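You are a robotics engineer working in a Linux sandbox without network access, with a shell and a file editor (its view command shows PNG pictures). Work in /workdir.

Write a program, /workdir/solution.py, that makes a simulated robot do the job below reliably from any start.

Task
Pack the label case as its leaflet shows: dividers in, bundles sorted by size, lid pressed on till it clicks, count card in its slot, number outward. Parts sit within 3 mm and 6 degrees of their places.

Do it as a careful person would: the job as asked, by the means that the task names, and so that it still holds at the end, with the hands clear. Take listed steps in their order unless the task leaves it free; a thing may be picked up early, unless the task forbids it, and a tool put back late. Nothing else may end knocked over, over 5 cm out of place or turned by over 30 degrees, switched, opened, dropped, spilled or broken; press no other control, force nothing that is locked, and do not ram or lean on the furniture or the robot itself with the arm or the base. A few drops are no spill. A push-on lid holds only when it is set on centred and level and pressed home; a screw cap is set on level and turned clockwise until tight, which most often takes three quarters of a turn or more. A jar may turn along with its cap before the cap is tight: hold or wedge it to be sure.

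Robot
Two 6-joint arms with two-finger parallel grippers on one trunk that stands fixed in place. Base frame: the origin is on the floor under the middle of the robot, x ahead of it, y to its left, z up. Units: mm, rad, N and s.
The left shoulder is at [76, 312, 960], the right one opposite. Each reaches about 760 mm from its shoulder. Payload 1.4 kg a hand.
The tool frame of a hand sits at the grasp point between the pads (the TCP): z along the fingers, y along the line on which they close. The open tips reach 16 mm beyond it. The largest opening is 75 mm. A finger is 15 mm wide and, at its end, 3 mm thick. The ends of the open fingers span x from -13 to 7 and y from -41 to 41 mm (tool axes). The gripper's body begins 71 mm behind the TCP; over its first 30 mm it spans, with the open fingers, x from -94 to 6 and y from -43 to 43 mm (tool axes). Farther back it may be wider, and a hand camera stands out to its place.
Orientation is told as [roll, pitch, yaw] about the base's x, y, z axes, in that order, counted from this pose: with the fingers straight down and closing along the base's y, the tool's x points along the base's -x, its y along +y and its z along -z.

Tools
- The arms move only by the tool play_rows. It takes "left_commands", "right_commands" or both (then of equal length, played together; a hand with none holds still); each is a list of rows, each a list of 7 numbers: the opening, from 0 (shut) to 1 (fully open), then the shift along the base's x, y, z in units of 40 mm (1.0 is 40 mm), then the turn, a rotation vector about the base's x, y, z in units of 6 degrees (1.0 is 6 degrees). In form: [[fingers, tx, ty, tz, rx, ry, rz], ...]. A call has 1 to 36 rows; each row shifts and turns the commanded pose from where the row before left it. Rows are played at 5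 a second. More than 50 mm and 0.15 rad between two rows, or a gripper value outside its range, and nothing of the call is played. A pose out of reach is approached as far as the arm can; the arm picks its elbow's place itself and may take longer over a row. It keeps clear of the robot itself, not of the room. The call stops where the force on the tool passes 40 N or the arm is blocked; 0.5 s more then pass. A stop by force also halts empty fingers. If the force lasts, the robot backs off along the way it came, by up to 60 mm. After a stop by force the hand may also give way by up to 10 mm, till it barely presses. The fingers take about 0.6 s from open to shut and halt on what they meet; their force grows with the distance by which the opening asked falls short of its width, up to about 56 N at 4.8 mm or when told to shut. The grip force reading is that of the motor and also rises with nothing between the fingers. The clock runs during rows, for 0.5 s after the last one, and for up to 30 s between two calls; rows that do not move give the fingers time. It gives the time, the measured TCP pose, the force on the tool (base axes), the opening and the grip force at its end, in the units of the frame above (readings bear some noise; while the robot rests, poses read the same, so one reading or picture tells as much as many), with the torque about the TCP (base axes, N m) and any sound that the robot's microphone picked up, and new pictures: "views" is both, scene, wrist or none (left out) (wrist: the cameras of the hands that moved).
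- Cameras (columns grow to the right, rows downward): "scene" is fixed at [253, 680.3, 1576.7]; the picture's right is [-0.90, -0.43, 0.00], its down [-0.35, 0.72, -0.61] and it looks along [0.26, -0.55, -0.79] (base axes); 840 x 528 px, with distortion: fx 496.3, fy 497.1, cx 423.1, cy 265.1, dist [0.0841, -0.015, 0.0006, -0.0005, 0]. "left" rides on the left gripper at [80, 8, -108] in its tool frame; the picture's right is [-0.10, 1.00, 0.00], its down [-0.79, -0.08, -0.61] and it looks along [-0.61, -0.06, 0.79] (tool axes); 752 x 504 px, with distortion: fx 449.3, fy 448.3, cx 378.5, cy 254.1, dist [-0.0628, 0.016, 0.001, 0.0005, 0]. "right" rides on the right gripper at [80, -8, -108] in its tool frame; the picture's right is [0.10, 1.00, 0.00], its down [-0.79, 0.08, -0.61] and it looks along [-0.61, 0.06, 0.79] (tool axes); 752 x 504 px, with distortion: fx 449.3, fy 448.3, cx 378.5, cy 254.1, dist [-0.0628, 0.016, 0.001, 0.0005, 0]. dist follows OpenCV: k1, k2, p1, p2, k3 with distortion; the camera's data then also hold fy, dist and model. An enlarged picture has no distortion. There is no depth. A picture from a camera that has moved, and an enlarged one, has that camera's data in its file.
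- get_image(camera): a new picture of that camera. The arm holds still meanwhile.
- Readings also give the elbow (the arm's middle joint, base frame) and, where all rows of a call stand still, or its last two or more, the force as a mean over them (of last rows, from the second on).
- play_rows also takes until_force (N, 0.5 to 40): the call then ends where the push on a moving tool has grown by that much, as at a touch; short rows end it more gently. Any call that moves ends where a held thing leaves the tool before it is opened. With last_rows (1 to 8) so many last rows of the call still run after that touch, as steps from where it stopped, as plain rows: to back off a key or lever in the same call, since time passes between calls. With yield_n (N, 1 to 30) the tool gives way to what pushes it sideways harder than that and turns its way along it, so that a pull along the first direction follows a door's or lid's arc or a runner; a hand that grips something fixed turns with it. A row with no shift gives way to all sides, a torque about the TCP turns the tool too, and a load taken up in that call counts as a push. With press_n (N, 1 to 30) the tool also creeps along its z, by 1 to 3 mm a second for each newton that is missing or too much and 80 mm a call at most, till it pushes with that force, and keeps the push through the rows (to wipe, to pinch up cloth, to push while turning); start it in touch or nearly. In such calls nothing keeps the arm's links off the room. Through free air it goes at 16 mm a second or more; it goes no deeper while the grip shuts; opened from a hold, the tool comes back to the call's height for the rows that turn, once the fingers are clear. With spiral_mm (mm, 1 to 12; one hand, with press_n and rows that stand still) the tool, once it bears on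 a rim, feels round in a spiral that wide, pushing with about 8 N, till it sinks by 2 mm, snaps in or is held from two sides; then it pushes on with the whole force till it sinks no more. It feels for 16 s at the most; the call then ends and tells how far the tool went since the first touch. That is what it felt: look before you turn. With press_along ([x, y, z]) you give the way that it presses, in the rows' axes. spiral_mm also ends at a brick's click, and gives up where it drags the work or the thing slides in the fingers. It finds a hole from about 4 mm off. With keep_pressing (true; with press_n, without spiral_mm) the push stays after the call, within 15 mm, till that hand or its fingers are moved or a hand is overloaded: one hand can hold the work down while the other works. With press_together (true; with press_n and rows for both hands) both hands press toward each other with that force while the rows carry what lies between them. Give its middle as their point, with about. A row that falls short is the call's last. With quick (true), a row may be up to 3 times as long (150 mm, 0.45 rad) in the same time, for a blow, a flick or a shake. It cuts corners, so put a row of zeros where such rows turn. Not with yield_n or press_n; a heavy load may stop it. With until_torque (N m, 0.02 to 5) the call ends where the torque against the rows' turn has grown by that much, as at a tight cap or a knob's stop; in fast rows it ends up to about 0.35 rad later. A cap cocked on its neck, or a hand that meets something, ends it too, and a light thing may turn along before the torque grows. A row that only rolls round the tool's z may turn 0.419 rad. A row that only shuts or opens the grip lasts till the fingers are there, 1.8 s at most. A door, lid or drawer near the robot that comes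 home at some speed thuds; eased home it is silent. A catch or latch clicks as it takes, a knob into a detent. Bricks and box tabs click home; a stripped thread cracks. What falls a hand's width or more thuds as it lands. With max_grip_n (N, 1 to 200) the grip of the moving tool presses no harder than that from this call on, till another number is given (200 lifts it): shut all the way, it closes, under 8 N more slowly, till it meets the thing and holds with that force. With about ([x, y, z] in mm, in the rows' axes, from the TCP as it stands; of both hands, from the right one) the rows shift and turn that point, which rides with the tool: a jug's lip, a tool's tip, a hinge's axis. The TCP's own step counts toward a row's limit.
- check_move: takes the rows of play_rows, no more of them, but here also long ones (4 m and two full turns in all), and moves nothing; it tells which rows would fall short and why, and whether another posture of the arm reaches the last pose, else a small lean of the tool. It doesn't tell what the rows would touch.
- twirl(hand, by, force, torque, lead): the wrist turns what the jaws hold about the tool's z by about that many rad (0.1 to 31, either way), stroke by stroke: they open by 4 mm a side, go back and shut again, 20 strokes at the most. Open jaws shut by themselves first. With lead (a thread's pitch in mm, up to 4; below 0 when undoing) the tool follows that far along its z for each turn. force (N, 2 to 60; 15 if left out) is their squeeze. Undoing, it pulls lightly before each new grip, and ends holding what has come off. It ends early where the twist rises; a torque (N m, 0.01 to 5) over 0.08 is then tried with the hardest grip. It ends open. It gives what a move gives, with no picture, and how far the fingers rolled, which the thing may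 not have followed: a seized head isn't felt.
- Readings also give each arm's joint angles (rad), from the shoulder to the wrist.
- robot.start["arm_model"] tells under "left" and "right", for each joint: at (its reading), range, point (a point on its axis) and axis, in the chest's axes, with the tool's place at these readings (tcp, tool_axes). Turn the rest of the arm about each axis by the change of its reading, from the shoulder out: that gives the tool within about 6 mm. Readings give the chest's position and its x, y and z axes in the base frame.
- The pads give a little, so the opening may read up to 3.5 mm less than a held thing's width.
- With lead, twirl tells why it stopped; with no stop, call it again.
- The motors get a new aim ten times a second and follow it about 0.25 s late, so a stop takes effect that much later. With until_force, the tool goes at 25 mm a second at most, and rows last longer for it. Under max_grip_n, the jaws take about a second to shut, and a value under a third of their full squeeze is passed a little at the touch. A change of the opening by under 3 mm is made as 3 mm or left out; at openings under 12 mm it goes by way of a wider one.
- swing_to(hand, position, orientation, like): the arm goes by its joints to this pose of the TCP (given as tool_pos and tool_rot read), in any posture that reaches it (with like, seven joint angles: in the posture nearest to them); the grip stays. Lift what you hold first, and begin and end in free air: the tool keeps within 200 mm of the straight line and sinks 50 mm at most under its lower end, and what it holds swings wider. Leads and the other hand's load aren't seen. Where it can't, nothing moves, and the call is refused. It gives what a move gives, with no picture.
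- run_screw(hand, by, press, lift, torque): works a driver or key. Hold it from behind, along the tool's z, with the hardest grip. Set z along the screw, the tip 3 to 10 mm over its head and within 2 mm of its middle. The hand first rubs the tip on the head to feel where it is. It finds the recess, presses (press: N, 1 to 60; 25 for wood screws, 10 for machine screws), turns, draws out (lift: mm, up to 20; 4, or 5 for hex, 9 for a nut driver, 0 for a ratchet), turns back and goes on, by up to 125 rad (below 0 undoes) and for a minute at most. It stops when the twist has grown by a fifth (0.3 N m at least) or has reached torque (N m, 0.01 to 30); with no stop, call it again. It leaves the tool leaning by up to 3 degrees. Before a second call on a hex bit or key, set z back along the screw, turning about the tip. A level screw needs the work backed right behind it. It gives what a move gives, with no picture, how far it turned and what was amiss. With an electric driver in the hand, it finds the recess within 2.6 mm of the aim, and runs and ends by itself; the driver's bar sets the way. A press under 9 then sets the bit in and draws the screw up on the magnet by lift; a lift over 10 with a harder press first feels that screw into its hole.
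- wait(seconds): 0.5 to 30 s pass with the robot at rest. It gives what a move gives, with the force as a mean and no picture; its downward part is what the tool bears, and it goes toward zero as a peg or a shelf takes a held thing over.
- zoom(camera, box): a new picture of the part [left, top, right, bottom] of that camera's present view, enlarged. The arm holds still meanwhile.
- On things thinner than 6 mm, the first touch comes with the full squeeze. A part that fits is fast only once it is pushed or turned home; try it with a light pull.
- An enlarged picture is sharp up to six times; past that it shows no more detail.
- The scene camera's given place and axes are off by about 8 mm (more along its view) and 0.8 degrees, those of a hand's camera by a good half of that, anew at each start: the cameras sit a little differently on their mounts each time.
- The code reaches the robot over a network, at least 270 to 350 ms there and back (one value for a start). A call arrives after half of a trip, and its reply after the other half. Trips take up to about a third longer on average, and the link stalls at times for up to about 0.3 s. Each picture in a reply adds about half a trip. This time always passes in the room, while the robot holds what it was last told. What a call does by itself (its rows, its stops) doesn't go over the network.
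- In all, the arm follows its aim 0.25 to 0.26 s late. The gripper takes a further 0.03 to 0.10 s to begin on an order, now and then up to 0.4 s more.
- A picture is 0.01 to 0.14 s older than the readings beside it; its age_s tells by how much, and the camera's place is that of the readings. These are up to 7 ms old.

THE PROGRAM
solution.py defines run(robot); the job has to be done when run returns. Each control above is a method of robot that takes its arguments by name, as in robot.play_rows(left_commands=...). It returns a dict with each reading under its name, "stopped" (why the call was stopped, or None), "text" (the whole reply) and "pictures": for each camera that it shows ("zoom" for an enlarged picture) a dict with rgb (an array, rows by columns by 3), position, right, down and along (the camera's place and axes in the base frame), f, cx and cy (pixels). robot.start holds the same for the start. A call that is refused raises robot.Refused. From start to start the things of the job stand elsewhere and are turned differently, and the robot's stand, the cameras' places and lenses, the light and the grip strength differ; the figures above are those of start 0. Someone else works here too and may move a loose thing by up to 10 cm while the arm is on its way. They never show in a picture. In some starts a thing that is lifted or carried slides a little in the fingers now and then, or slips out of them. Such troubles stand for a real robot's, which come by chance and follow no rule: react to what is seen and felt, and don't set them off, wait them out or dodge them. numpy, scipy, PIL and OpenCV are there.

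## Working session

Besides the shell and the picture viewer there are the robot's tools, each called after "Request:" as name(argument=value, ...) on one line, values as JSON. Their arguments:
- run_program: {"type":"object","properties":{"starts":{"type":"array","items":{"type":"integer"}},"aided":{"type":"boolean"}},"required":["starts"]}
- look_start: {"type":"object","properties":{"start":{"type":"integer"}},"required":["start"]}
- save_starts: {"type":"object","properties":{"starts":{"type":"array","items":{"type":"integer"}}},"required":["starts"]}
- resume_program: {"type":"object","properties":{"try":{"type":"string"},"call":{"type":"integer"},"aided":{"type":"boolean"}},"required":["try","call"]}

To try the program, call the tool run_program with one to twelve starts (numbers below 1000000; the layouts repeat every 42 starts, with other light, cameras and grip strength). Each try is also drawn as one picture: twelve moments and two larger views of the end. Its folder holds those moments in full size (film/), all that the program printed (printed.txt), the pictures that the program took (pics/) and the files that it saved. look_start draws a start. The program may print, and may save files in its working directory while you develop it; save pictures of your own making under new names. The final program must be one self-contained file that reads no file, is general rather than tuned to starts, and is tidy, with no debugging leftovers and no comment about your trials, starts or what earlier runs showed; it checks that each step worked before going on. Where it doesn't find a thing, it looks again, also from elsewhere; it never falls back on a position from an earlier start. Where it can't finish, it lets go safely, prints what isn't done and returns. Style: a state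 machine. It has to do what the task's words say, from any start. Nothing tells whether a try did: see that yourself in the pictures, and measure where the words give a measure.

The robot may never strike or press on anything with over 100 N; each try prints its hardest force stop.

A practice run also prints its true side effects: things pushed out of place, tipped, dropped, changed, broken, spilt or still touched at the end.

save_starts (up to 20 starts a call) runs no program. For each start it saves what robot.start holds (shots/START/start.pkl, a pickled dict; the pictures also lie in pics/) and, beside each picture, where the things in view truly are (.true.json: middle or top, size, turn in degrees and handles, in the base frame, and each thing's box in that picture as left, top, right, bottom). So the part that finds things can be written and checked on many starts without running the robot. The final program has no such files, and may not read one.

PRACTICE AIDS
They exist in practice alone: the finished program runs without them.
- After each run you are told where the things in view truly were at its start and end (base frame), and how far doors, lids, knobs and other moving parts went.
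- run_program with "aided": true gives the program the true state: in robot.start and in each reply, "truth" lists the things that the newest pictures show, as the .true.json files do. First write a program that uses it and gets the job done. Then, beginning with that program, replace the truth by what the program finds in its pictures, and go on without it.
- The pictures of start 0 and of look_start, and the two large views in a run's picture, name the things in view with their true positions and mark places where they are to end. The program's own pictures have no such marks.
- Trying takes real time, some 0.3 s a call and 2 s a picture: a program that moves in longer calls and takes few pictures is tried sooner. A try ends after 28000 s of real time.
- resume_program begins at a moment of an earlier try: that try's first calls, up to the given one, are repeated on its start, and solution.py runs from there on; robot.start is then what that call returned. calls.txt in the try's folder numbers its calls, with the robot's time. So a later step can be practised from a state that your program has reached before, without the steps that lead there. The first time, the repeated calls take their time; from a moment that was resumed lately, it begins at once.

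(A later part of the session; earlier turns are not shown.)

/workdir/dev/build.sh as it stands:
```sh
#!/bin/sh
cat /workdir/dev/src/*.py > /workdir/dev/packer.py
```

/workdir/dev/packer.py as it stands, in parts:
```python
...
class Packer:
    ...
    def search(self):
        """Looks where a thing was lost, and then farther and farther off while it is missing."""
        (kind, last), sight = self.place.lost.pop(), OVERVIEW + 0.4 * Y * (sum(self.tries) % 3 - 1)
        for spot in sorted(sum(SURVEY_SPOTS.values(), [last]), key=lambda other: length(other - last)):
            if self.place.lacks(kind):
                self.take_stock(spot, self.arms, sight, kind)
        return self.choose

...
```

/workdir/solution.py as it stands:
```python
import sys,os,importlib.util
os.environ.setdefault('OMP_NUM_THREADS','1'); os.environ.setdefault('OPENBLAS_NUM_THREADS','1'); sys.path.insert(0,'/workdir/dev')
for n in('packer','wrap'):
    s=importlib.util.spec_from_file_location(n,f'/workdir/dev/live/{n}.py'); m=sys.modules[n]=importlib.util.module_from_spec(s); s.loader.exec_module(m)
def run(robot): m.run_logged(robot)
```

```bash
cd /workdir/dev && sh build.sh && cmp packer.py good_033.py && python - <<'E'
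import ast,re,collections
src=open('packer.py').read(); t=ast.parse(src)
words=collections.Counter(re.findall(r'[A-Za-z_]\w*',src))
names=set()
for n in ast.walk(t):
    if isinstance(n,(ast.FunctionDef,ast.ClassDef)): names.add(n.name)
    elif isinstance(n,ast.Name) and isinstance(n.ctx,ast.Store): names.add(n.id)
    elif isinstance(n,ast.Attribute) and isinstance(n.ctx,ast.Store): names.add(n.attr)
    elif isinstance(n,ast.arg): names.add(n.arg)
    elif isinstance(n,ast.alias): names.add((n.asname or n.name).split('.')[0])
print([n for n in names if words[n]<2])
print(max(len(l) for l in src.splitlines()))
print([l for l in src.splitlines() if re.search(r'\bopen\(|truth|pickle|print\(|os\.|sys\.|imwrite|imread',l)])
E
head -60 packer.py; cp packer.py ../solution.py
```

```text
[]
142
['def shows_print(view, thing, axis, others):', '            self.find_print(view, thing)', '    def find_print(self, view, thing):', '            printed = shows_print(view, thing, axis, self.others(thing))', '            self.find_print(view, thing)', '            print("Stopped:", trouble)', '        print("Not done: " + ", ".join(left) if left else "The case is packed.")']
"""Packs the label case: dividers, bundles by size, lid, count card.

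Everything is worked out in the board frame: origin on the work board where the middle of the trough
stands at first, x away from the size stickers, y along the trough to the XL end, z up; mm and rad.
Each hand camera is located by fitting the edges of the known station to its picture, which also
calibrates the arm as the job goes on. The state machine is the class Packer at the end.
"""
import copy
import functools
import itertools
from collections import namedtuple

import cv2
import numpy as np
from scipy.spatial.transform import Rotation

# ----------------------------------------------------------------------------------- geometry

X, Y, Z = np.eye(3)
CORNERS = np.array(list(itertools.product((-1, 1), repeat=3)))
BOX_EDGES = CORNERS[[(a, b) for a in range(8) for b in range(a) if a ^ b in (1, 2, 4)]]


def pose(place=(0, 0, 0), axes=np.eye(3)):
    place, axes = np.asarray(place, float), np.asarray(axes, float)
    T = np.zeros(np.broadcast_shapes(place.shape[:-1], axes.shape[:-2]) + (4, 4))
    T[..., :3, :3], T[..., :3, 3], T[..., 3, 3] = axes, place, 1
    return T


def turn(axis, angle=1.0):
    vector = np.asarray(angle, float)[..., None] * axis
    axes = Rotation.from_rotvec(vector.reshape(-1, 3)).as_matrix()
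    return pose(axes=axes.reshape(vector.shape + (3,)))


def inverse(T):
    return np.linalg.inv(T)


def apply(T, points):
    points = np.asarray(points, float)
    shift = T[..., :3, 3] if points.ndim == 1 else T[..., None, :3, 3]
    return points @ np.swapaxes(T[..., :3, :3], -1, -2) + shift


def nudged(T, step):
    """T shifted by step[:3] and turned about its own origin by the rotation vector step[3:]."""
    return pose(T[..., :3, 3] + step[..., :3], (turn(step[..., 3:]) @ T)[..., :3, :3])


def difference(A, B):
    """The step that nudges B onto A."""
    shift, rotation = A[..., :3, 3] - B[..., :3, 3], A[..., :3, :3] @ np.swapaxes(B[..., :3, :3], -1, -2)
    return np.concatenate([shift, Rotation.from_matrix(rotation.reshape(-1, 3, 3)).as_rotvec().reshape(shift.shape)], -1)


def length(vectors):
    return np.linalg.norm(vectors, axis=-1)
```

Request:
run_program(starts=[1009,1052,1097,1140,1190,1237,1282,1328,1374,1422,1467,1511])

```text
start 1009: the program ran to its end; ended at 639 s after 375 calls; force stops 0; side effects: none; picture: runs/034_start1009/film.png
truly, at the start (base frame, mm): divider middle [550.0, 295.0, 753.0], turned 0.0 degrees; divider middle [495.0, 295.0, 753.0], turned 0.0 degrees; xxl label bundle middle [342.0, 333.0, 752.0], turned 125.0 degrees; xxxl label bundle middle [351.0, 268.0, 752.0], turned -110.0 degrees; xl label bundle middle [308.0, 155.0, 752.0], turned -85.0 degrees; xxxl label bundle middle [272.0, 104.0, 752.0], turned -95.0 degrees; xxxl label bundle middle [316.0, -70.0, 752.0], turned -129.0 degrees; xxl label bundle middle [308.0, -125.0, 752.0], turned -99.0 degrees; xl label bundle middle [353.0, -269.0, 752.0], turned -135.0 degrees; xxxl label bundle middle [398.0, -144.0, 752.0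], turned 76.0 degrees; xxl label bundle middle [476.0, -234.0, 752.0], turned -32.0 degrees; count card middle [440.0, 295.0, 760.0], turned -90.0 degrees; case lid middle [400.0, 50.0, 764.0], turned -90.0 degrees; l label bundle middle [308.0, 15.0, 752.0], turned -94.0 degrees; green work board middle [435.0, 50.0, 740.0], turned -90.0 degrees; label case middle [513.0, 50.0, 748.0], turned -90.0 degrees
truly, at the end (base frame, mm): divider middle [528.0, 126.0, 757.0], turned -90.0 degrees; divider middle [527.0, 29.0, 757.0], turned -90.0 degrees; xxl label bundle middle [527.0, 106.0, 756.0], turned 90.0 degrees; xxxl label bundle middle [528.0, 10.0, 756.0], turned -90.0 degrees; xl label bundle middle [527.0, 145.0, 756.0], turned -90.0 degrees; xxxl label bundle middle [526.0, -76.0, 756.0], turned 90.0 degrees; xxxl label bundle middle [527.0, -47.0, 756.0], turned 90.0 degrees; xxl label bundle middle [527.0, 78.0, 756.0], turned -90.0 degrees; xl label bundle middle [527.0, 174.0, 756.0], turned -90.0 degrees; xxxl label bundle middle [527.0, -18.0, 756.0], turned 90.0 degrees; xxl label bundle middle [527.0, 49.0, 756.0], turned -90.0 degrees; count card middle [478.0, -66.0, 764.0], turned -90.0 degrees; case lid middle [528.0, 49.0, 773.0], turned -90.0 degrees; small square tray middle [370.0, -440.0, 741.0], turned -90.0 degrees; spare label bundle middle [335.0, -328.0, 742.0], turned -84.0 degrees; thread reel middle [415.0, -330.0, 757.0], turned 90.0 degrees
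The case is packed.

start 1052: the program ran to its end; ended at 877 s after 505 calls; force stops 0; side effects: none; picture: runs/034_start1052/film.png
truly, at the start (base frame, mm): divider middle [650.0, 145.0, 753.0], turned 0.0 degrees; divider middle [595.0, 145.0, 753.0], turned 0.0 degrees; xxl label bundle middle [374.0, 145.0, 752.0], turned -111.0 degrees; xxxl label bundle middle [475.0, 106.0, 752.0], turned 75.0 degrees; xl label bundle middle [376.0, 11.0, 752.0], turned 166.0 degrees; xxxl label bundle middle [423.0, -71.0, 752.0], turned -119.0 degrees; xxxl label bundle middle [371.0, -205.0, 752.0], turned 7.0 degrees; xxl label bundle middle [435.0, -262.0, 752.0], turned -168.0 degrees; xl label bundle middle [381.0, -408.0, 752.0], turned -102.0 degrees; xxxl label bundle middle [493.0, -312.0, 752.0], turned -142.0 degrees; xxl label bundle middle [560.0, -304.0, 752.0], turned 26.0 degrees; count card middle [540.0, 145.0, 760.0], turned -90.0 degrees; case lid middle [500.0, -100.0, 764.0], turned -90.0 degrees; spare label bundle middle [435.0, -478.0, 742.0], turned -84.0 degrees; small square tray middle [470.0, -590.0, 741.0], turned -90.0 degrees; thread reel middle [515.0, -480.0, 757.0], turned 90.0 degrees
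truly, at the end (base frame, mm): divider middle [620.0, -20.0, 757.0], turned -90.0 degrees; divider middle [621.0, -116.0, 757.0], turned 90.0 degrees; xxl label bundle middle [620.0, -40.0, 756.0], turned -89.0 degrees; xxxl label bundle middle [623.0, -221.0, 756.0], turned 91.0 degrees; xl label bundle middle [620.0, 0.0, 756.0], turned -89.0 degrees; xxxl label bundle middle [621.0, -193.0, 756.0], turned -89.0 degrees; xxxl label bundle middle [622.0, -136.0, 756.0], turned -90.0 degrees; xxl label bundle middle [621.0, -96.0, 756.0], turned 90.0 degrees; xl label bundle middle [619.0, 28.0, 756.0], turned -90.0 degrees; xxxl label bundle middle [621.0, -164.0, 756.0], turned -90.0 degrees; xxl label bundle middle [620.0, -68.0, 756.0], turned 90.0 degrees; count card middle [573.0, -213.0, 764.0], turned -90.0 degrees; case lid middle [621.0, -97.0, 773.0], turned -90.0 degrees; spare label bundle middle [435.0, -478.0, 742.0], turned -84.0 degrees; small square tray middle [470.0, -590.0, 741.0], turned -90.0 degrees; thread reel middle [515.0, -480.0, 757.0], turned 90.0 degrees
The case is packed.

start 1097: the program ran to its end; ended at 821 s after 508 calls; force stops 0; side effects: none; picture: runs/034_start1097/film.png
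truly, at the start (base frame, mm): divider middle [700.0, 345.0, 753.0], turned 0.0 degrees; divider middle [645.0, 345.0, 753.0], turned 0.0 degrees; xxl label bundle middle [446.0, 384.0, 752.0], turned -52.0 degrees; xxxl label bundle middle [442.0, 262.0, 752.0], turned 94.0 degrees; xl label bundle middle [458.0, 205.0, 752.0], turned -85.0 degrees; xxxl label bundle middle [444.0, 142.0, 752.0], turned -177.0 degrees; xxxl label bundle middle [452.0, -5.0, 752.0], turned -83.0 degrees; xxl label bundle middle [428.0, -92.0, 752.0], turned 102.0 degrees; xl label bundle middle [480.0, -206.0, 752.0], turned -122.0 degrees; xxxl label bundle middle [510.0, -119.0, 752.0], turned 120.0 degrees; xxl label bundle middle [643.0, -141.0, 752.0], turned 92.0 degrees; count card middle [590.0, 345.0, 760.0], turned -90.0 degrees; case lid middle [550.0, 100.0, 764.0], turned -90.0 degrees; small square tray middle [520.0, -390.0, 741.0], turned -90.0 degrees; spare label bundle middle [485.0, -278.0, 742.0], turned -84.0 degrees; thread reel middle [565.0, -280.0, 757.0], turned 90.0 degrees
truly, at the end (base frame, mm): divider middle [664.0, 180.0, 757.0], turned -89.0 degrees; divider middle [665.0, 84.0, 757.0], turned -89.0 degrees; xxl label bundle middle [664.0, 131.0, 756.0], turned -90.0 degrees; xxxl label bundle middle [666.0, 64.0, 756.0], turned 91.0 degrees; xl label bundle middle [665.0, 199.0, 756.0], turned -89.0 degrees; xxxl label bundle middle [666.0, 36.0, 756.0], turned -89.0 degrees; xxxl label bundle middle [665.0, 7.0, 756.0], turned -89.0 degrees; xxl label bundle middle [664.0, 159.0, 756.0], turned 90.0 degrees; xl label bundle middle [663.0, 227.0, 756.0], turned -89.0 degrees; xxxl label bundle middle [665.0, -21.0, 756.0], turned 91.0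 degrees; xxl label bundle middle [664.0, 103.0, 756.0], turned 90.0 degrees; count card middle [615.0, -13.0, 764.0], turned -89.0 degrees; case lid middle [665.0, 104.0, 773.0], turned -90.0 degrees; small square tray middle [520.0, -390.0, 741.0], turned -90.0 degrees; spare label bundle middle [485.0, -278.0, 742.0], turned -84.0 degrees; thread reel middle [565.0, -280.0, 757.0], turned 90.0 degrees
The case is packed.

start 1140: the program ran to its end; ended at 753 s after 474 calls; force stops 0; side effects: none; picture: runs/034_start1140/film.png
truly, at the start (base frame, mm): divider middle [600.0, 295.0, 753.0], turned 0.0 degrees; divider middle [545.0, 295.0, 753.0], turned 0.0 degrees; xxl label bundle middle [434.0, 363.0, 752.0], turned -148.0 degrees; xxxl label bundle middle [352.0, 225.0, 752.0], turned -83.0 degrees; xl label bundle middle [304.0, 169.0, 748.0], turned 30.0 degrees; xxxl label bundle middle [375.0, 90.0, 752.0], turned -129.0 degrees; xxxl label bundle middle [332.0, -47.0, 752.0], turned 57.0 degrees; xxl label bundle middle [419.0, -139.0, 752.0], turned -95.0 degrees; xl label bundle middle [321.0, -194.0, 752.0], turned 145.0 degrees; xxxl label bundle middle [487.0, -192.0, 752.0], turned 174.0 degrees; xxl label bundle middle [556.0, -206.0, 752.0], turned -144.0 degrees; count card middle [490.0, 295.0, 760.0], turned -90.0 degrees; case lid middle [450.0, 50.0, 764.0], turned -90.0 degrees; l label bundle middle [358.0, 15.0, 752.0], turned -94.0 degrees; green work board middle [485.0, 50.0, 740.0], turned -90.0 degrees; spare label bundle middle [385.0, -328.0, 742.0], turned -84.0 degrees
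truly, at the end (base frame, mm): divider middle [577.0, 128.0, 757.0], turned -91.0 degrees; divider middle [575.0, 31.0, 757.0], turned -91.0 degrees; xxl label bundle middle [576.0, 109.0, 756.0], turned 89.0 degrees; xxxl label bundle middle [575.0, 12.0, 756.0], turned -90.0 degrees; xl label bundle middle [577.0, 176.0, 756.0], turned 89.0 degrees; xxxl label bundle middle [574.0, -45.0, 756.0], turned 89.0 degrees; xxxl label bundle middle [574.0, -17.0, 756.0], turned 89.0 degrees; xxl label bundle middle [575.0, 80.0, 756.0], turned -90.0 degrees; xl label bundle middle [578.0, 148.0, 756.0], turned -91.0 degrees; xxxl label bundle middle [574.0, -73.0, 756.0], turned 89.0 degrees; xxl label bundle middle [576.0, 51.0, 756.0], turned -89.0 degrees; count card middle [524.0, -64.0, 764.0], turned -90.0 degrees; case lid middle [575.0, 52.0, 773.0], turned -90.0 degrees; small square tray middle [420.0, -440.0, 741.0], turned -90.0 degrees; spare label bundle middle [385.0, -328.0, 742.0], turned -84.0 degrees; thread reel middle [465.0, -330.0, 757.0], turned 90.0 degrees
The case is packed.

start 1190: the program ran to its end; ended at 642 s after 393 calls; force stops 0; side effects: none; picture: runs/034_start1190/film.png
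truly, at the start (base frame, mm): divider middle [500.0, 295.0, 753.0], turned 0.0 degrees; divider middle [445.0, 295.0, 753.0], turned 0.0 degrees; xxl label bundle middle [327.0, 353.0, 752.0], turned 122.0 degrees; xxxl label bundle middle [312.0, 237.0, 752.0], turned -169.0 degrees; xl label bundle middle [258.0, 155.0, 752.0], turned -85.0 degrees; xxxl label bundle middle [252.0, 85.0, 752.0], turned -95.0 degrees; xxxl label bundle middle [252.0, -55.0, 752.0], turned -83.0 degrees; xxl label bundle middle [307.0, -134.0, 752.0], turned -59.0 degrees; xl label bundle middle [329.0, -256.0, 752.0], turned -6.0 degrees; xxxl label bundle middle [384.0, -159.0, 752.0], turned -166.0 degrees; xxl label bundle middle [417.0, -228.0, 752.0], turned 126.0 degrees; count card middle [390.0, 295.0, 760.0], turned -90.0 degrees; case lid middle [350.0, 50.0, 764.0], turned -90.0 degrees; l label bundle middle [258.0, 15.0, 752.0], turned -94.0 degrees; green work board middle [385.0, 50.0, 740.0], turned -90.0 degrees; label case middle [463.0, 50.0, 748.0], turned -90.0 degrees
truly, at the end (base frame, mm): divider middle [477.0, 127.0, 757.0], turned -90.0 degrees; divider middle [477.0, 30.0, 757.0], turned -91.0 degrees; xxl label bundle middle [476.0, 79.0, 756.0], turned 90.0 degrees; xxxl label bundle middle [476.0, 10.0, 756.0], turned -90.0 degrees; xl label bundle middle [477.0, 147.0, 756.0], turned -90.0 degrees; xxxl label bundle middle [476.0, -46.0, 756.0], turned -90.0 degrees; xxxl label bundle middle [477.0, -75.0, 756.0], turned -90.0 degrees; xxl label bundle middle [477.0, 107.0, 756.0], turned 90.0 degrees; xl label bundle middle [476.0, 175.0, 756.0], turned 90.0 degrees; xxxl label bundle middle [477.0, -18.0, 756.0], turned 90.0 degrees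; xxl label bundle middle [477.0, 49.0, 756.0], turned 90.0 degrees; count card middle [427.0, -66.0, 764.0], turned -90.0 degrees; case lid middle [477.0, 50.0, 773.0], turned -90.0 degrees; small square tray middle [320.0, -440.0, 741.0], turned -90.0 degrees; thread reel middle [365.0, -330.0, 757.0], turned 90.0 degrees; spare label bundle middle [285.0, -328.0, 742.0], turned -84.0 degrees
The case is packed.

start 1237: the program ran to its end; ended at 730 s after 417 calls; force stops 0; side effects: none; picture: runs/034_start1237/film.png
truly, at the start (base frame, mm): divider middle [600.0, 145.0, 753.0], turned 0.0 degrees; divider middle [545.0, 145.0, 753.0], turned 0.0 degrees; xxl label bundle middle [404.0, 163.0, 752.0], turned -157.0 degrees; xxxl label bundle middle [369.0, 64.0, 752.0], turned 46.0 degrees; xl label bundle middle [312.0, -4.0, 750.0], turned 135.0 degrees; xxxl label bundle middle [352.0, -65.0, 752.0], turned -95.0 degrees; xxxl label bundle middle [359.0, -225.0, 752.0], turned 61.0 degrees; xxl label bundle middle [340.0, -286.0, 752.0], turned -49.0 degrees; xl label bundle middle [427.0, -403.0, 752.0], turned 18.0 degrees; xxxl label bundle middle [444.0, -331.0, 752.0], turned -174.0 degrees; xxl label bundle middle [581.0, -334.0, 752.0], turned 109.0 degrees; count card middle [490.0, 145.0, 760.0], turned -90.0 degrees; case lid middle [450.0, -100.0, 764.0], turned -90.0 degrees; l label bundle middle [358.0, -135.0, 752.0], turned -94.0 degrees; green work board middle [485.0, -100.0, 740.0], turned -90.0 degrees; label case middle [563.0, -100.0, 748.0], turned -90.0 degrees
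truly, at the end (base frame, mm): divider middle [575.0, -22.0, 757.0], turned 90.0 degrees; divider middle [575.0, -119.0, 757.0], turned 90.0 degrees; xxl label bundle middle [574.0, -98.0, 756.0], turned 90.0 degrees; xxxl label bundle middle [574.0, -138.0, 756.0], turned 90.0 degrees; xl label bundle middle [574.0, -2.0, 756.0], turned -91.0 degrees; xxxl label bundle middle [575.0, -166.0, 756.0], turned -90.0 degrees; xxxl label bundle middle [574.0, -224.0, 756.0], turned 90.0 degrees; xxl label bundle middle [575.0, -41.0, 756.0], turned -91.0 degrees; xxxl label bundle middle [574.0, -195.0, 756.0], turned 89.0 degrees; xxl label bundle middle [574.0, -70.0, 756.0], turned 90.0 degrees; count card middle [524.0, -214.0, 764.0], turned -90.0 degrees; case lid middle [575.0, -99.0, 773.0], turned -90.0 degrees; spare label bundle middle [385.0, -478.0, 742.0], turned -84.0 degrees; thread reel middle [465.0, -480.0, 757.0], turned 90.0 degrees; small square tray middle [420.0, -590.0, 741.0], turned -90.0 degrees; square mast middle [597.0, 560.0, 840.0], turned -90.0 degrees
The case is packed.

start 1282: the program ran to its end; ended at 686 s after 406 calls; force stops 0; side effects: none; picture: runs/034_start1282/film.png
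truly, at the start (base frame, mm): divider middle [500.0, 295.0, 753.0], turned 0.0 degrees; divider middle [445.0, 295.0, 753.0], turned 0.0 degrees; xxl label bundle middle [305.0, 358.0, 752.0], turned 37.0 degrees; xxxl label bundle middle [252.0, 225.0, 752.0], turned -83.0 degrees; xl label bundle middle [236.0, 167.0, 752.0], turned 119.0 degrees; xxxl label bundle middle [233.0, 85.0, 752.0], turned -153.0 degrees; xxxl label bundle middle [286.0, -52.0, 752.0], turned 176.0 degrees; xxl label bundle middle [227.0, -132.0, 752.0], turned 125.0 degrees; xl label bundle middle [283.0, -243.0, 752.0], turned -38.0 degrees; xxxl label bundle middle [355.0, -162.0, 752.0], turned 123.0 degrees; xxl label bundle middle [446.0, -224.0, 752.0], turned 52.0 degrees; count card middle [390.0, 295.0, 760.0], turned -90.0 degrees; case lid middle [350.0, 50.0, 764.0], turned -90.0 degrees; l label bundle middle [258.0, 15.0, 752.0], turned -94.0 degrees; green work board middle [385.0, 50.0, 740.0], turned -90.0 degrees; label case middle [463.0, 50.0, 748.0], turned -90.0 degrees
truly, at the end (base frame, mm): divider middle [477.0, 127.0, 757.0], turned -90.0 degrees; divider middle [478.0, 30.0, 757.0], turned -90.0 degrees; xxl label bundle middle [478.0, 107.0, 756.0], turned 90.0 degrees; xxxl label bundle middle [476.0, -76.0, 756.0], turned -90.0 degrees; xl label bundle middle [477.0, 147.0, 756.0], turned 90.0 degrees; xxxl label bundle middle [477.0, -47.0, 756.0], turned 90.0 degrees; xxxl label bundle middle [477.0, 11.0, 756.0], turned -90.0 degrees; xxl label bundle middle [477.0, 78.0, 756.0], turned 90.0 degrees; xl label bundle middle [477.0, 175.0, 756.0], turned 90.0 degrees; xxxl label bundle middle [476.0, -18.0, 756.0], turned 90.0 degrees; xxl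 label bundle middle [477.0, 50.0, 756.0], turned 90.0 degrees; count card middle [427.0, -67.0, 764.0], turned -90.0 degrees; case lid middle [477.0, 50.0, 773.0], turned -90.0 degrees; small square tray middle [320.0, -440.0, 741.0], turned -90.0 degrees; thread reel middle [365.0, -330.0, 757.0], turned 90.0 degrees; spare label bundle middle [285.0, -328.0, 742.0], turned -84.0 degrees
The case is packed.

start 1328: the program ran to its end; ended at 620 s after 368 calls; force stops 0; side effects: none; picture: runs/034_start1328/film.png
truly, at the start (base frame, mm): divider middle [550.0, 245.0, 753.0], turned 0.0 degrees; divider middle [495.0, 245.0, 753.0], turned 0.0 degrees; xxl label bundle middle [349.0, 240.0, 752.0], turned 107.0 degrees; xxxl label bundle middle [302.0, 175.0, 752.0], turned -83.0 degrees; xl label bundle middle [308.0, 105.0, 752.0], turned -85.0 degrees; xxxl label bundle middle [302.0, 35.0, 752.0], turned -95.0 degrees; xxxl label bundle middle [278.0, -115.0, 752.0], turned 58.0 degrees; xxl label bundle middle [308.0, -175.0, 752.0], turned -99.0 degrees; xl label bundle middle [358.0, -317.0, 752.0], turned 120.0 degrees; xxxl label bundle middle [458.0, -199.0, 752.0], turned 35.0 degrees; xxl label bundle middle [502.0, -270.0, 752.0], turned -124.0 degrees; count card middle [440.0, 245.0, 760.0], turned -90.0 degrees; case lid middle [400.0, 0.0, 764.0], turned -90.0 degrees; l label bundle middle [308.0, -35.0, 752.0], turned -94.0 degrees; green work board middle [435.0, 0.0, 740.0], turned -90.0 degrees; label case middle [513.0, 0.0, 748.0], turned -90.0 degrees
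truly, at the end (base frame, mm): divider middle [527.0, 76.0, 757.0], turned -90.0 degrees; divider middle [527.0, -21.0, 757.0], turned 90.0 degrees; xxl label bundle middle [526.0, 56.0, 756.0], turned 90.0 degrees; xxxl label bundle middle [526.0, -125.0, 756.0], turned -90.0 degrees; xl label bundle middle [527.0, 96.0, 756.0], turned -90.0 degrees; xxxl label bundle middle [527.0, -69.0, 756.0], turned -90.0 degrees; xxxl label bundle middle [527.0, -97.0, 756.0], turned 90.0 degrees; xxl label bundle middle [526.0, 28.0, 756.0], turned -90.0 degrees; xl label bundle middle [528.0, 124.0, 756.0], turned 90.0 degrees; xxxl label bundle middle [528.0, -41.0, 756.0], turned 90.0 degrees; xxl label bundle middle [527.0, -1.0, 756.0], turned -90.0 degrees; count card middle [476.0, -116.0, 764.0], turned -90.0 degrees; case lid middle [527.0, -1.0, 773.0], turned -90.0 degrees; small square tray middle [370.0, -490.0, 741.0], turned -90.0 degrees; spare label bundle middle [335.0, -378.0, 742.0], turned -84.0 degrees; thread reel middle [415.0, -380.0, 757.0], turned 90.0 degrees
The case is packed.

start 1374: the program ran to its end; ended at 849 s after 504 calls; force stops 0; side effects: none; picture: runs/034_start1374/film.png
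truly, at the start (base frame, mm): divider middle [650.0, 145.0, 753.0], turned 0.0 degrees; divider middle [595.0, 145.0, 753.0], turned 0.0 degrees; xxl label bundle middle [473.0, 155.0, 752.0], turned -31.0 degrees; xxxl label bundle middle [377.0, 73.0, 752.0], turned 143.0 degrees; xl label bundle middle [408.0, 5.0, 752.0], turned -85.0 degrees; xxxl label bundle middle [359.0, -51.0, 749.0], turned 118.0 degrees; xxxl label bundle middle [413.0, -212.0, 752.0], turned -53.0 degrees; xxl label bundle middle [455.0, -288.0, 752.0], turned 162.0 degrees; xl label bundle middle [451.0, -397.0, 752.0], turned 178.0 degrees; xxxl label bundle middle [528.0, -305.0, 752.0], turned 92.0 degrees; xxl label bundle middle [626.0, -364.0, 752.0], turned 156.0 degrees; count card middle [540.0, 145.0, 760.0], turned -90.0 degrees; case lid middle [500.0, -100.0, 764.0], turned -90.0 degrees; l label bundle middle [408.0, -135.0, 752.0], turned -94.0 degrees; green work board middle [535.0, -100.0, 740.0], turned -90.0 degrees; spare label bundle middle [435.0, -478.0, 742.0], turned -84.0 degrees
truly, at the end (base frame, mm): divider middle [623.0, -22.0, 757.0], turned 90.0 degrees; divider middle [624.0, -118.0, 757.0], turned 91.0 degrees; xxl label bundle middle [624.0, -41.0, 756.0], turned -89.0 degrees; xxxl label bundle middle [623.0, -138.0, 756.0], turned 90.0 degrees; xl label bundle middle [624.0, -2.0, 756.0], turned -90.0 degrees; xxxl label bundle middle [624.0, -223.0, 756.0], turned 90.0 degrees; xxxl label bundle middle [624.0, -194.0, 756.0], turned -90.0 degrees; xxl label bundle middle [624.0, -69.0, 756.0], turned 91.0 degrees; xl label bundle middle [623.0, 26.0, 756.0], turned -90.0 degrees; xxxl label bundle middle [623.0, -166.0, 756.0], turned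 90.0 degrees; xxl label bundle middle [623.0, -99.0, 756.0], turned 91.0 degrees; count card middle [574.0, -214.0, 764.0], turned -90.0 degrees; case lid middle [624.0, -98.0, 773.0], turned -90.0 degrees; spare label bundle middle [435.0, -478.0, 742.0], turned -84.0 degrees; small square tray middle [470.0, -590.0, 741.0], turned -90.0 degrees; thread reel middle [515.0, -480.0, 757.0], turned 90.0 degrees
The case is packed.

start 1422: the program ran to its end; ended at 733 s after 452 calls; force stops 0; side effects: none; picture: runs/034_start1422/film.png
truly, at the start (base frame, mm): divider middle [600.0, 145.0, 753.0], turned 0.0 degrees; divider middle [545.0, 145.0, 753.0], turned 0.0 degrees; xxl label bundle middle [313.0, 173.0, 750.0], turned -143.0 degrees; xxxl label bundle middle [338.0, 74.0, 752.0], turned 97.0 degrees; xl label bundle middle [358.0, 5.0, 752.0], turned -85.0 degrees; xxxl label bundle middle [355.0, -50.0, 752.0], turned -98.0 degrees; xxxl label bundle middle [374.0, -194.0, 752.0], turned -148.0 degrees; xxl label bundle middle [358.0, -275.0, 752.0], turned -99.0 degrees; xl label bundle middle [426.0, -333.0, 752.0], turned 25.0 degrees; xxxl label bundle middle [478.0, -339.0, 752.0], turned 4.0 degrees; xxl label bundle middle [525.0, -312.0, 752.0], turned 7.0 degrees; count card middle [490.0, 145.0, 760.0], turned -90.0 degrees; case lid middle [450.0, -100.0, 764.0], turned -90.0 degrees; l label bundle middle [358.0, -135.0, 752.0], turned -94.0 degrees; green work board middle [485.0, -100.0, 740.0], turned -90.0 degrees; spare label bundle middle [385.0, -478.0, 742.0], turned -84.0 degrees
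truly, at the end (base frame, mm): divider middle [571.0, -21.0, 757.0], turned 90.0 degrees; divider middle [571.0, -118.0, 757.0], turned 90.0 degrees; xxl label bundle middle [572.0, -40.0, 756.0], turned 90.0 degrees; xxxl label bundle middle [571.0, -194.0, 756.0], turned 90.0 degrees; xl label bundle middle [570.0, -1.0, 756.0], turned -89.0 degrees; xxxl label bundle middle [573.0, -166.0, 756.0], turned -89.0 degrees; xxxl label bundle middle [572.0, -223.0, 756.0], turned 90.0 degrees; xxl label bundle middle [570.0, -69.0, 756.0], turned -90.0 degrees; xl label bundle middle [570.0, 28.0, 756.0], turned 91.0 degrees; xxxl label bundle middle [572.0, -137.0, 756.0], turned -89.0 degrees; xxl label bundle middle [572.0, -98.0, 756.0], turned -89.0 degrees; count card middle [522.0, -215.0, 764.0], turned -90.0 degrees; case lid middle [571.0, -98.0, 773.0], turned -90.0 degrees; spare label bundle middle [385.0, -478.0, 742.0], turned -84.0 degrees; small square tray middle [420.0, -590.0, 741.0], turned -90.0 degrees; thread reel middle [465.0, -480.0, 757.0], turned 90.0 degrees
The case is packed.

start 1467: the program ran to its end; ended at 770 s after 458 calls; force stops 0; side effects: none; picture: runs/034_start1467/film.png
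truly, at the start (base frame, mm): divider middle [650.0, 295.0, 753.0], turned 0.0 degrees; divider middle [595.0, 295.0, 753.0], turned 0.0 degrees; xxl label bundle middle [455.0, 326.0, 752.0], turned -25.0 degrees; xxxl label bundle middle [443.0, 260.0, 752.0], turned -48.0 degrees; xl label bundle middle [374.0, 164.0, 752.0], turned -108.0 degrees; xxxl label bundle middle [375.0, 93.0, 752.0], turned -38.0 degrees; xxxl label bundle middle [399.0, -68.0, 752.0], turned 98.0 degrees; xxl label bundle middle [408.0, -125.0, 752.0], turned -99.0 degrees; xl label bundle middle [422.0, -266.0, 752.0], turned 39.0 degrees; xxxl label bundle middle [483.0, -176.0, 752.0], turned -81.0 degrees; xxl label bundle middle [576.0, -241.0, 752.0], turned -2.0 degrees; count card middle [540.0, 295.0, 760.0], turned -90.0 degrees; case lid middle [500.0, 50.0, 764.0], turned -90.0 degrees; l label bundle middle [408.0, 15.0, 752.0], turned -94.0 degrees; spare label bundle middle [435.0, -328.0, 742.0], turned -84.0 degrees; green work board middle [535.0, 50.0, 740.0], turned -90.0 degrees
truly, at the end (base frame, mm): divider middle [625.0, 129.0, 757.0], turned -90.0 degrees; divider middle [625.0, 32.0, 757.0], turned -90.0 degrees; xxl label bundle middle [624.0, 109.0, 756.0], turned -90.0 degrees; xxxl label bundle middle [625.0, 13.0, 756.0], turned -90.0 degrees; xl label bundle middle [626.0, 148.0, 756.0], turned -90.0 degrees; xxxl label bundle middle [626.0, -74.0, 756.0], turned -90.0 degrees; xxxl label bundle middle [625.0, -15.0, 756.0], turned 90.0 degrees; xxl label bundle middle [624.0, 80.0, 756.0], turned -89.0 degrees; xl label bundle middle [624.0, 177.0, 756.0], turned 90.0 degrees; xxxl label bundle middle [627.0, -45.0, 756.0], turned -90.0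 degrees; xxl label bundle middle [625.0, 52.0, 756.0], turned 91.0 degrees; count card middle [576.0, -65.0, 764.0], turned -90.0 degrees; case lid middle [625.0, 52.0, 773.0], turned -90.0 degrees; small square tray middle [470.0, -440.0, 741.0], turned -90.0 degrees; spare label bundle middle [435.0, -328.0, 742.0], turned -84.0 degrees; thread reel middle [515.0, -330.0, 757.0], turned 90.0 degrees
The case is packed.

start 1511: the program ran to its end; ended at 718 s after 411 calls; force stops 0; side effects: none; picture: runs/034_start1511/film.png
truly, at the start (base frame, mm): divider middle [550.0, 195.0, 753.0], turned 0.0 degrees; divider middle [495.0, 195.0, 753.0], turned 0.0 degrees; xxl label bundle middle [260.0, 229.0, 749.0], turned -78.0 degrees; xxxl label bundle middle [331.0, 118.0, 752.0], turned -97.0 degrees; xl label bundle middle [293.0, 40.0, 752.0], turned -23.0 degrees; xxxl label bundle middle [302.0, -15.0, 752.0], turned -95.0 degrees; xxxl label bundle middle [313.0, -141.0, 752.0], turned 146.0 degrees; xxl label bundle middle [296.0, -234.0, 752.0], turned 158.0 degrees; xl label bundle middle [354.0, -365.0, 752.0], turned 175.0 degrees; xxxl label bundle middle [384.0, -284.0, 752.0], turned -54.0 degrees; xxl label bundle middle [467.0, -305.0, 752.0], turned -132.0 degrees; count card middle [440.0, 195.0, 760.0], turned -90.0 degrees; case lid middle [400.0, -50.0, 764.0], turned -90.0 degrees; l label bundle middle [308.0, -85.0, 752.0], turned -94.0 degrees; green work board middle [435.0, -50.0, 740.0], turned -90.0 degrees; label case middle [513.0, -50.0, 748.0], turned -90.0 degrees
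truly, at the end (base frame, mm): divider middle [523.0, 28.0, 757.0], turned 90.0 degrees; divider middle [524.0, -69.0, 757.0], turned 90.0 degrees; xxl label bundle middle [524.0, -48.0, 756.0], turned -90.0 degrees; xxxl label bundle middle [524.0, -87.0, 756.0], turned -90.0 degrees; xl label bundle middle [522.0, 49.0, 756.0], turned 90.0 degrees; xxxl label bundle middle [523.0, -174.0, 756.0], turned -90.0 degrees; xxxl label bundle middle [523.0, -115.0, 756.0], turned 90.0 degrees; xxl label bundle middle [522.0, -20.0, 756.0], turned 90.0 degrees; xxxl label bundle middle [524.0, -143.0, 756.0], turned -90.0 degrees; xxl label bundle middle [523.0, 8.0, 756.0], turned -90.0 degrees; count card middle [472.0, -164.0, 764.0], turned -90.0 degrees; case lid middle [523.0, -48.0, 773.0], turned -90.0 degrees; spare label bundle middle [335.0, -428.0, 742.0], turned -84.0 degrees; small square tray middle [370.0, -540.0, 741.0], turned -90.0 degrees; thread reel middle [415.0, -430.0, 757.0], turned 90.0 degrees; square mast middle [547.0, 610.0, 840.0], turned -90.0 degrees
The case is packed.
```

View /workdir/runs/034_start1097/film.png

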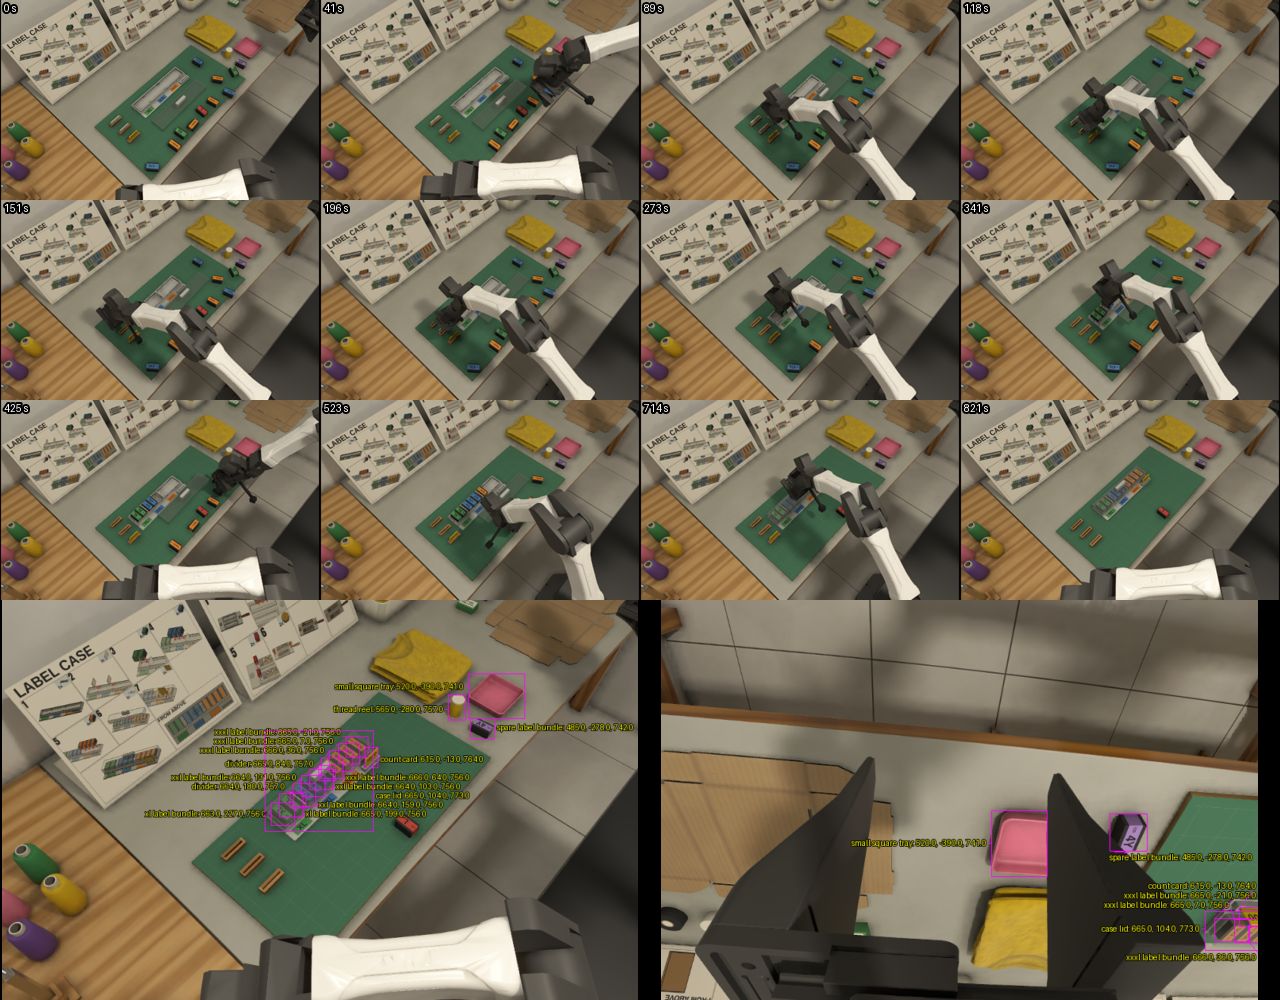

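```bash
cd /workdir; ls runs/034_start1097 runs/034_start1097/film; cat dev/src/20_parts.py
```

```text
runs/034_start1097:
calls.txt
film
film.png
pics
printed.txt
solution.py

runs/034_start1097/film:
00_0s.png
01_41s.png
02_89s.png
03_118s.png
04_151s.png
05_196s.png
06_273s.png
07_341s.png
08_425s.png
09_523s.png
10_714s.png
11_821s.png
# -------------------------------------------------------------------------------------- parts

COLOURS = dict(bench=(165, 161, 154), mat=(70, 110, 89), case=(182, 181, 181), wood=(158, 116, 74), ply=(158, 116, 74),
               cloth=(54, 54, 54), white=(220, 215, 206), card=(195, 160, 28), glass=(192, 195, 196),
               xl=(88, 152, 97), xxl=(82, 127, 186), xxxl=(205, 130, 53), red=(180, 64, 58),
               purple=(145, 110, 190), gloom=(40, 27, 14), smoke=(96, 106, 102))
SIZES = ("xl", "xxl", "xxxl")
BUNDLES = SIZES + ("red", "purple")
UNKNOWN = "cloth"  # A bundle that lies so that its coloured band doesn't show.
PLATES = ("divider", "card")

BOARD_HEIGHT = 740.0
BOARD_X, BOARD_Y, BENCH = (-257.3, 71.6), (-319.5, 319.5), -10.0
FLOOR, LEDGE, RIM, CARD_RIM, HOLDER_RIM, LEAD_IN, LID_TOP = 4.0, 7.9, 17.0, 15.0, 11.0, 1.2, 15.3
STICKER_X, STICKER_Y = -45.65, dict(xl=110.9, xxl=28.15, xxxl=-55.1)
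DIVIDER_Y = (-20.2, 76.6)
BUNDLE_Y = dict(xl=(96.7, 125.1), xxl=(56.6, 28.2, -0.2), xxxl=(-40.1, -68.5, -96.9, -125.3))
CARD_SLOT = (-50.6, -116.3)
HOLDERS = {(-87.6, 245.0): "card", (-32.6, 245.0): "divider", (22.4, 245.0): "divider"}

Step = namedtuple("Step", "kind goal")
STEPS = ([Step("divider", pose((0, y, FLOOR + 13))) for y in DIVIDER_Y]
         + [Step(size, pose((0, y, FLOOR + 12))) for size in SIZES for y in BUNDLE_Y[size]]
         + [Step("lid", pose((0, 0, LEDGE + 12.3))), Step("card", pose((*CARD_SLOT, FLOOR + 20)) @ turn(Z, np.pi / 2))])

Box = namedtuple("Box", "material pose half")


def box(material, x, y, z):
    spans = np.sort([x, y, z])
    return Box(material, pose(spans.mean(1)), np.ptp(spans, axis=1) / 2)


def walls(material, middle, outer, inner, z):
    (x, y), found = middle, []
    for s in (-1, 1):
        found.append(box(material, (x + s * inner[0], x + s * outer[0]), (y - outer[1], y + outer[1]), z))
        found.append(box(material, (x - outer[0], x + outer[0]), (y + s * inner[1], y + s * outer[1]), z))
    return found


def bevel(material, middle, axis, half_length, size):
    """A square bar standing on one edge: the lead-in of a rib or a wall, or a cut corner."""
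    return Box(material, pose(middle) @ turn(axis, np.pi / 4), np.where(axis, half_length, size / 2 ** 0.5))


def pocket(material, middle, outer, inner, z):
    """Four walls with a lead-in round their inner top edge."""
    (x, y), (wide, long), neck = middle, np.add(inner, LEAD_IN), z[1] - LEAD_IN
    found = walls(material, middle, outer, inner, (z[0], neck)) + walls(material, middle, outer, (wide, long), (neck, z[1]))
    for s in (-1, 1):
        found.append(bevel(material, (x + s * wide, y, neck), Y, long, LEAD_IN))
        found.append(bevel(material, (x, y + s * long, neck), X, wide, LEAD_IN))
    return found


def board_boxes():
    found = [box("mat", BOARD_X, BOARD_Y, (-0.5, 0)), box("ply", BOARD_X, BOARD_Y, (BENCH, -0.1))]
    for (x, y), kind in HOLDERS.items():
        wide, long = dict(card=(1.5, 22.8), divider=(1.85, 24.3))[kind]
        found += pocket("wood", (x, y), (8, 29.05), (wide, long), (0, HOLDER_RIM))
        found.append(box("gloom", (x - wide, x + wide), (y - long, y + long), (9.4, 9.6)))
    return found


def case_boxes():
    found = [box("case", (-59.7, 31.55), (-148.2, 148.2), (0, FLOOR))]
    found += walls("case", (0, 0), (31.7, 148.2), (26, 143), (1, LEDGE))
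    found += pocket("case", (0, 0), (26.65, 143.45), (23.55, 140.2), (FLOOR, RIM))
    found += pocket("case", CARD_SLOT, (6.0, 27.05), (1.45, 22.75), (FLOOR, CARD_RIM))
    for y, side, end in itertools.product(DIVIDER_Y, (-3.4, 3.4), (-1, 1)):
        found.append(box("case", (end * 19.6, end * 24), (y + side - 1.53, y + side + 1.53), (FLOOR, RIM - 1.15)))
        found.append(bevel("case", (end * 21.8, y + side, RIM - 1.15), X, 2.2, 1.53))
    for size, y in STICKER_Y.items():
        found.append(box(size, (STICKER_X - 10.05, STICKER_X + 10.05), (y - 24.05, y + 24.05), (FLOOR, FLOOR + 0.2)))
    return found


SHAPES = {size: [box("cloth", (-22.1, 22.1), (-13.9, 13.9), (-11.6, 11.6)), box(size, (-22.4, 22.4), (-8.9, 8.9), (-12, 12))]
          for size in BUNDLES + (UNKNOWN,)}
SHAPES.update(divider=[box("white", (-23.1, 23.1), (-1.2, 1.2), (-11.3, 11.3)), box("white", (-21.4, 21.4), (-1.2, 1.2), (-13, 13)),
                       *(bevel("white", (x, 0, z), Y, 1.2, 1.7) for x in (-21.4, 21.4) for z in (-11.3, 11.3))],
              card=[box("card", (-22, 22), (-1, 1), (-20, 20))],
              lid=[box("smoke", (-30.1, 30.1), (-146.9, 146.9), (-12.2, 12.2)), box("glass", (-30.1, 30.1), (-146.9, 146.9), (12.2, LID_TOP)),
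                   box("case", (-6.9, 6.9), (-27.7, 27.7), (LID_TOP, 35.6))],
              robot=[box("cloth", (-100, 172), (-600, 600), (830, 853))],  # All that the robot's slab may hide.
              board=board_boxes(), case=case_boxes(), station=board_boxes() + case_boxes())


class Thing:
    """A rigid thing made of boxes. A bundle's print is on its +z face, the card's on its +y face."""

    def __init__(self, kind, where):
        self.kind, self.pose, self.print_seen, self.packed = kind, where, False, False
        boxes = SHAPES[kind]
        self.frames = np.array([b.pose for b in boxes])
        self.halves = np.array([b.half for b in boxes])
        self.colours = np.array([COLOURS[b.material] for b in boxes], float)
        self.clear = np.array([b.material in ("glass", "smoke") for b in boxes])
        self.half = self.halves.max(0)
        top_only = BOX_EDGES[(BOX_EDGES[:, :, 2] > 0).all(1)]
        self.edges = np.concatenate([apply(b.pose, (BOX_EDGES if b.half[2] > 0.3 else top_only) * b.half)
                                     for b in boxes])

    @property
    def middle(self):
        return self.pose[:3, 3]

    def reach(self, where, direction=Z):
        """How far the thing extends from its middle in a direction, when posed so."""
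        return np.abs(direction @ where[..., :3, :3]) @ self.half

    def covers(self, where):
        return (np.abs(apply(inverse(self.pose), where[:3, 3])) < self.half)[:2].all()

    def outline(self):
        """Points along the edges of its main box, in its own axes."""
        ends = apply(self.frames[0], BOX_EDGES * self.half)
        return np.concatenate([np.linspace(a, b, 2 + int(length(b - a) / 12)) for a, b in ends])

    def twins(self):
        """The turns that leave it as good as unchanged."""
        axes = dict(card=[], divider=[X, Y, Z]).get(self.kind, [Z])
        return np.array([np.eye(4)] + [turn(axis, np.pi) for axis in axes])


class Solids:
    """The boxes of several things, for casting rays at. A lid that is packed counts as opaque unless see_in is set."""

    def __init__(self, things, see_in=True):
        self.frames = np.concatenate([t.pose @ t.frames for t in things])
        self.halves = np.concatenate([t.halves for t in things])
        self.colours = np.concatenate([t.colours for t in things])
        self.clear = np.concatenate([t.clear & (see_in or not t.packed) for t in things])

    def cast(self, eye, rays):
        """For each unit ray: the distance to the first opaque box, its normal there, and the colour seen."""
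        axes, rows = self.frames[:, :3, :3], np.arange(len(rays))
        start = np.einsum("mji,mj->im", axes, eye - self.frames[:, :3, 3]).astype(np.float32)[:, None]
        slope = (rays @ axes.transpose(2, 1, 0) + 1e-9).astype(np.float32)
        middle, half = -start / slope, self.halves.T.astype(np.float32)[:, None] / np.abs(slope)
        entry = middle - half
        distance = entry.max(0)
        distance[(distance > (middle + half).min(0)) | (distance < 0)] = np.inf

        def first(allowed):
            masked = np.where(allowed, distance, np.inf)
            index = masked.argmin(1)
            face, hit = entry[:, rows, index].argmax(0), np.isfinite(masked[rows, index])[:, None]
            normal = np.where(hit, -np.sign(slope[face, rows, index])[:, None] * axes[index, :, face], Z)
            colour = np.where(hit, self.colours[index], COLOURS["bench"])
            return masked[rows, index], normal, colour

        depth, normal, seen = first(~self.clear)
        seen = seen * (0.53 + 0.47 * np.maximum(normal[:, 2:], 0))
        if self.clear.any():
            glass_depth, _, glass = first(self.clear)
            seen += 0.28 * (glass_depth < depth)[:, None] * (glass - seen)
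        return depth, normal, seen
```

```bash
cd /workdir/dev && cat ../runs/034_start1097/printed.txt; cat > meas.py <<'E'
import numpy as np,sys
# per try: x,y,turn of 2 dividers, 9 bundles (xxl xxxl xl xxxl xxxl xxl xl xxxl xxl), card, lid
K=['d','d','xxl','xxxl','xl','xxxl','xxxl','xxl','xl','xxxl','xxl','card']
G=dict(d=[(0,-20.2),(0,76.6)],xl=[(0,96.7),(0,125.1)],xxl=[(0,56.6),(0,28.2),(0,-.2)],xxxl=[(0,y) for y in(-40.1,-68.5,-96.9,-125.3)],card=[(-50.6,-116.3)])
for line in open(sys.argv[1]):
    n,*v=line.split(); v=np.array(v,float).reshape(-1,2); lid=v[-1]
    goal=np.array([min(G[k],key=lambda g:np.linalg.norm(p-lid-g)) for k,p in zip(K,v)]+[(0,0)])
    assert len({tuple(g) for g in goal})==13
    rigid=[0,1,11,12]; a,b=goal[rigid]-goal[rigid].mean(0),v[rigid]-v[rigid].mean(0)
    t=np.arctan2((a[:,0]*b[:,1]-a[:,1]*b[:,0]).sum(),(a*b).sum()); R=np.array([[np.cos(t),-np.sin(t)],[np.sin(t),np.cos(t)]])
    e=np.linalg.norm((goal-goal[rigid].mean(0))@R.T+v[rigid].mean(0)-v,axis=1)
    print(n,'case turn %.1f'%np.degrees(t),'worst %.1f mm'%e.max(),(K+['lid'])[e.argmax()],np.round(e,1))
E
cat > e034.txt <<'E'
1009 528 126 527 29 527 106 528 10 527 145 526 -76 527 -47 527 78 527 174 527 -18 527 49 478 -66 528 49
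1052 620 -20 621 -116 620 -40 623 -221 620 0 621 -193 622 -136 621 -96 619 28 621 -164 620 -68 573 -213 621 -97
1097 664 180 665 84 664 131 666 64 665 199 666 36 665 7 664 159 663 227 665 -21 664 103 615 -13 665 104
1140 577 128 575 31 576 109 575 12 577 176 574 -45 574 -17 575 80 578 148 574 -73 576 51 524 -64 575 52
1190 477 127 477 30 476 79 476 10 477 147 476 -46 477 -75 477 107 476 175 477 -18 477 49 427 -66 477 50
1237 575 -22 575 -119 574 -98 574 -138 574 -2 575 -166 574 -224 575 -41 nan nan 574 -195 574 -70 524 -214 575 -99
1282 477 127 478 30 478 107 476 -76 477 147 477 -47 477 11 477 78 477 175 476 -18 477 50 427 -67 477 50
1328 527 76 527 -21 526 56 526 -125 527 96 527 -69 527 -97 526 28 528 124 528 -41 527 -1 476 -116 527 -1
1374 623 -22 624 -118 624 -41 623 -138 624 -2 624 -223 624 -194 624 -69 623 26 623 -166 623 -99 574 -214 624 -98
1422 571 -21 571 -118 572 -40 571 -194 570 -1 573 -166 572 -223 570 -69 570 28 572 -137 572 -98 522 -215 571 -98
1467 625 129 625 32 624 109 625 13 626 148 626 -74 625 -15 624 80 624 177 627 -45 625 52 576 -65 625 52
1511 523 28 524 -69 524 -48 524 -87 522 49 523 -174 523 -115 522 -20 nan nan 524 -143 523 8 472 -164 523 -48
E
sed -i 's/1237\(.*\)nan nan/1237\1575 26/; s/1511\(.*\)nan nan/1511\1523 77/' e034.txt; python meas.py e034.txt
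```

```text
The case is packed.
1009 case turn 0.0 worst 2.0 mm xxxl [0.2 0.9 0.9 0.6 1.4 2.  1.  0.9 1.  1.4 0.9 1.1 0.5]
1052 case turn 1.0 worst 1.8 mm xxxl [0.4 0.7 0.3 0.7 0.7 1.8 0.4 0.5 0.8 1.6 0.6 0.6 0.7]
1097 case turn 0.5 worst 2.1 mm xl [0.4 0.4 1.2 0.9 1.8 0.9 0.6 1.5 2.1 0.9 1.  0.2 0.3]
1140 case turn -0.7 worst 1.3 mm xl [0.5 0.5 0.9 0.5 0.7 0.5 0.8 1.  1.3 0.7 0.6 0.4 0.7]
1190 case turn 0.2 worst 1.5 mm xxxl [0.2 0.2 1.2 1.2 0.2 1.5 0.5 0.1 0.8 0.4 1.1 0.2 0.3]
1237 case turn -0.2 worst 1.3 mm xl [0.3 0.3 1.2 1.  1.3 1.1 0.5 1.  0.7 0.7 1.1 0.7 0.4]
1282 case turn 0.3 worst 2.1 mm xxxl [0.4 0.6 1.  2.1 0.3 0.8 1.2 0.3 0.3 1.7 0.4 0.6 0.3]
1328 case turn -0.2 worst 1.2 mm xxxl [0.3 0.3 1.2 1.  0.4 0.3 0.6 1.1 0.8 1.2 0.2 0.7 0.4]
1374 case turn 0.4 worst 1.3 mm xxxl [0.7 0.2 0.7 1.1 1.1 0.7 0.9 0.8 1.2 1.3 1.2 0.6 0.2]
1422 case turn 0.5 worst 1.8 mm xxl [0.6 0.5 1.8 1.4 0.4 1.2 0.5 1.2 0.8 1.1 0.7 0.4 0.3]
1467 case turn 0.5 worst 1.8 mm xl [0.6 0.5 0.8 1.2 1.8 0.9 1.7 1.  0.2 0.9 0.3 0.4 0.3]
1511 case turn -0.2 worst 2.5 mm xxxl [0.5 1.  1.  1.7 1.6 0.4 1.8 1.3 0.6 2.5 0.5 0.5 0.4]
```

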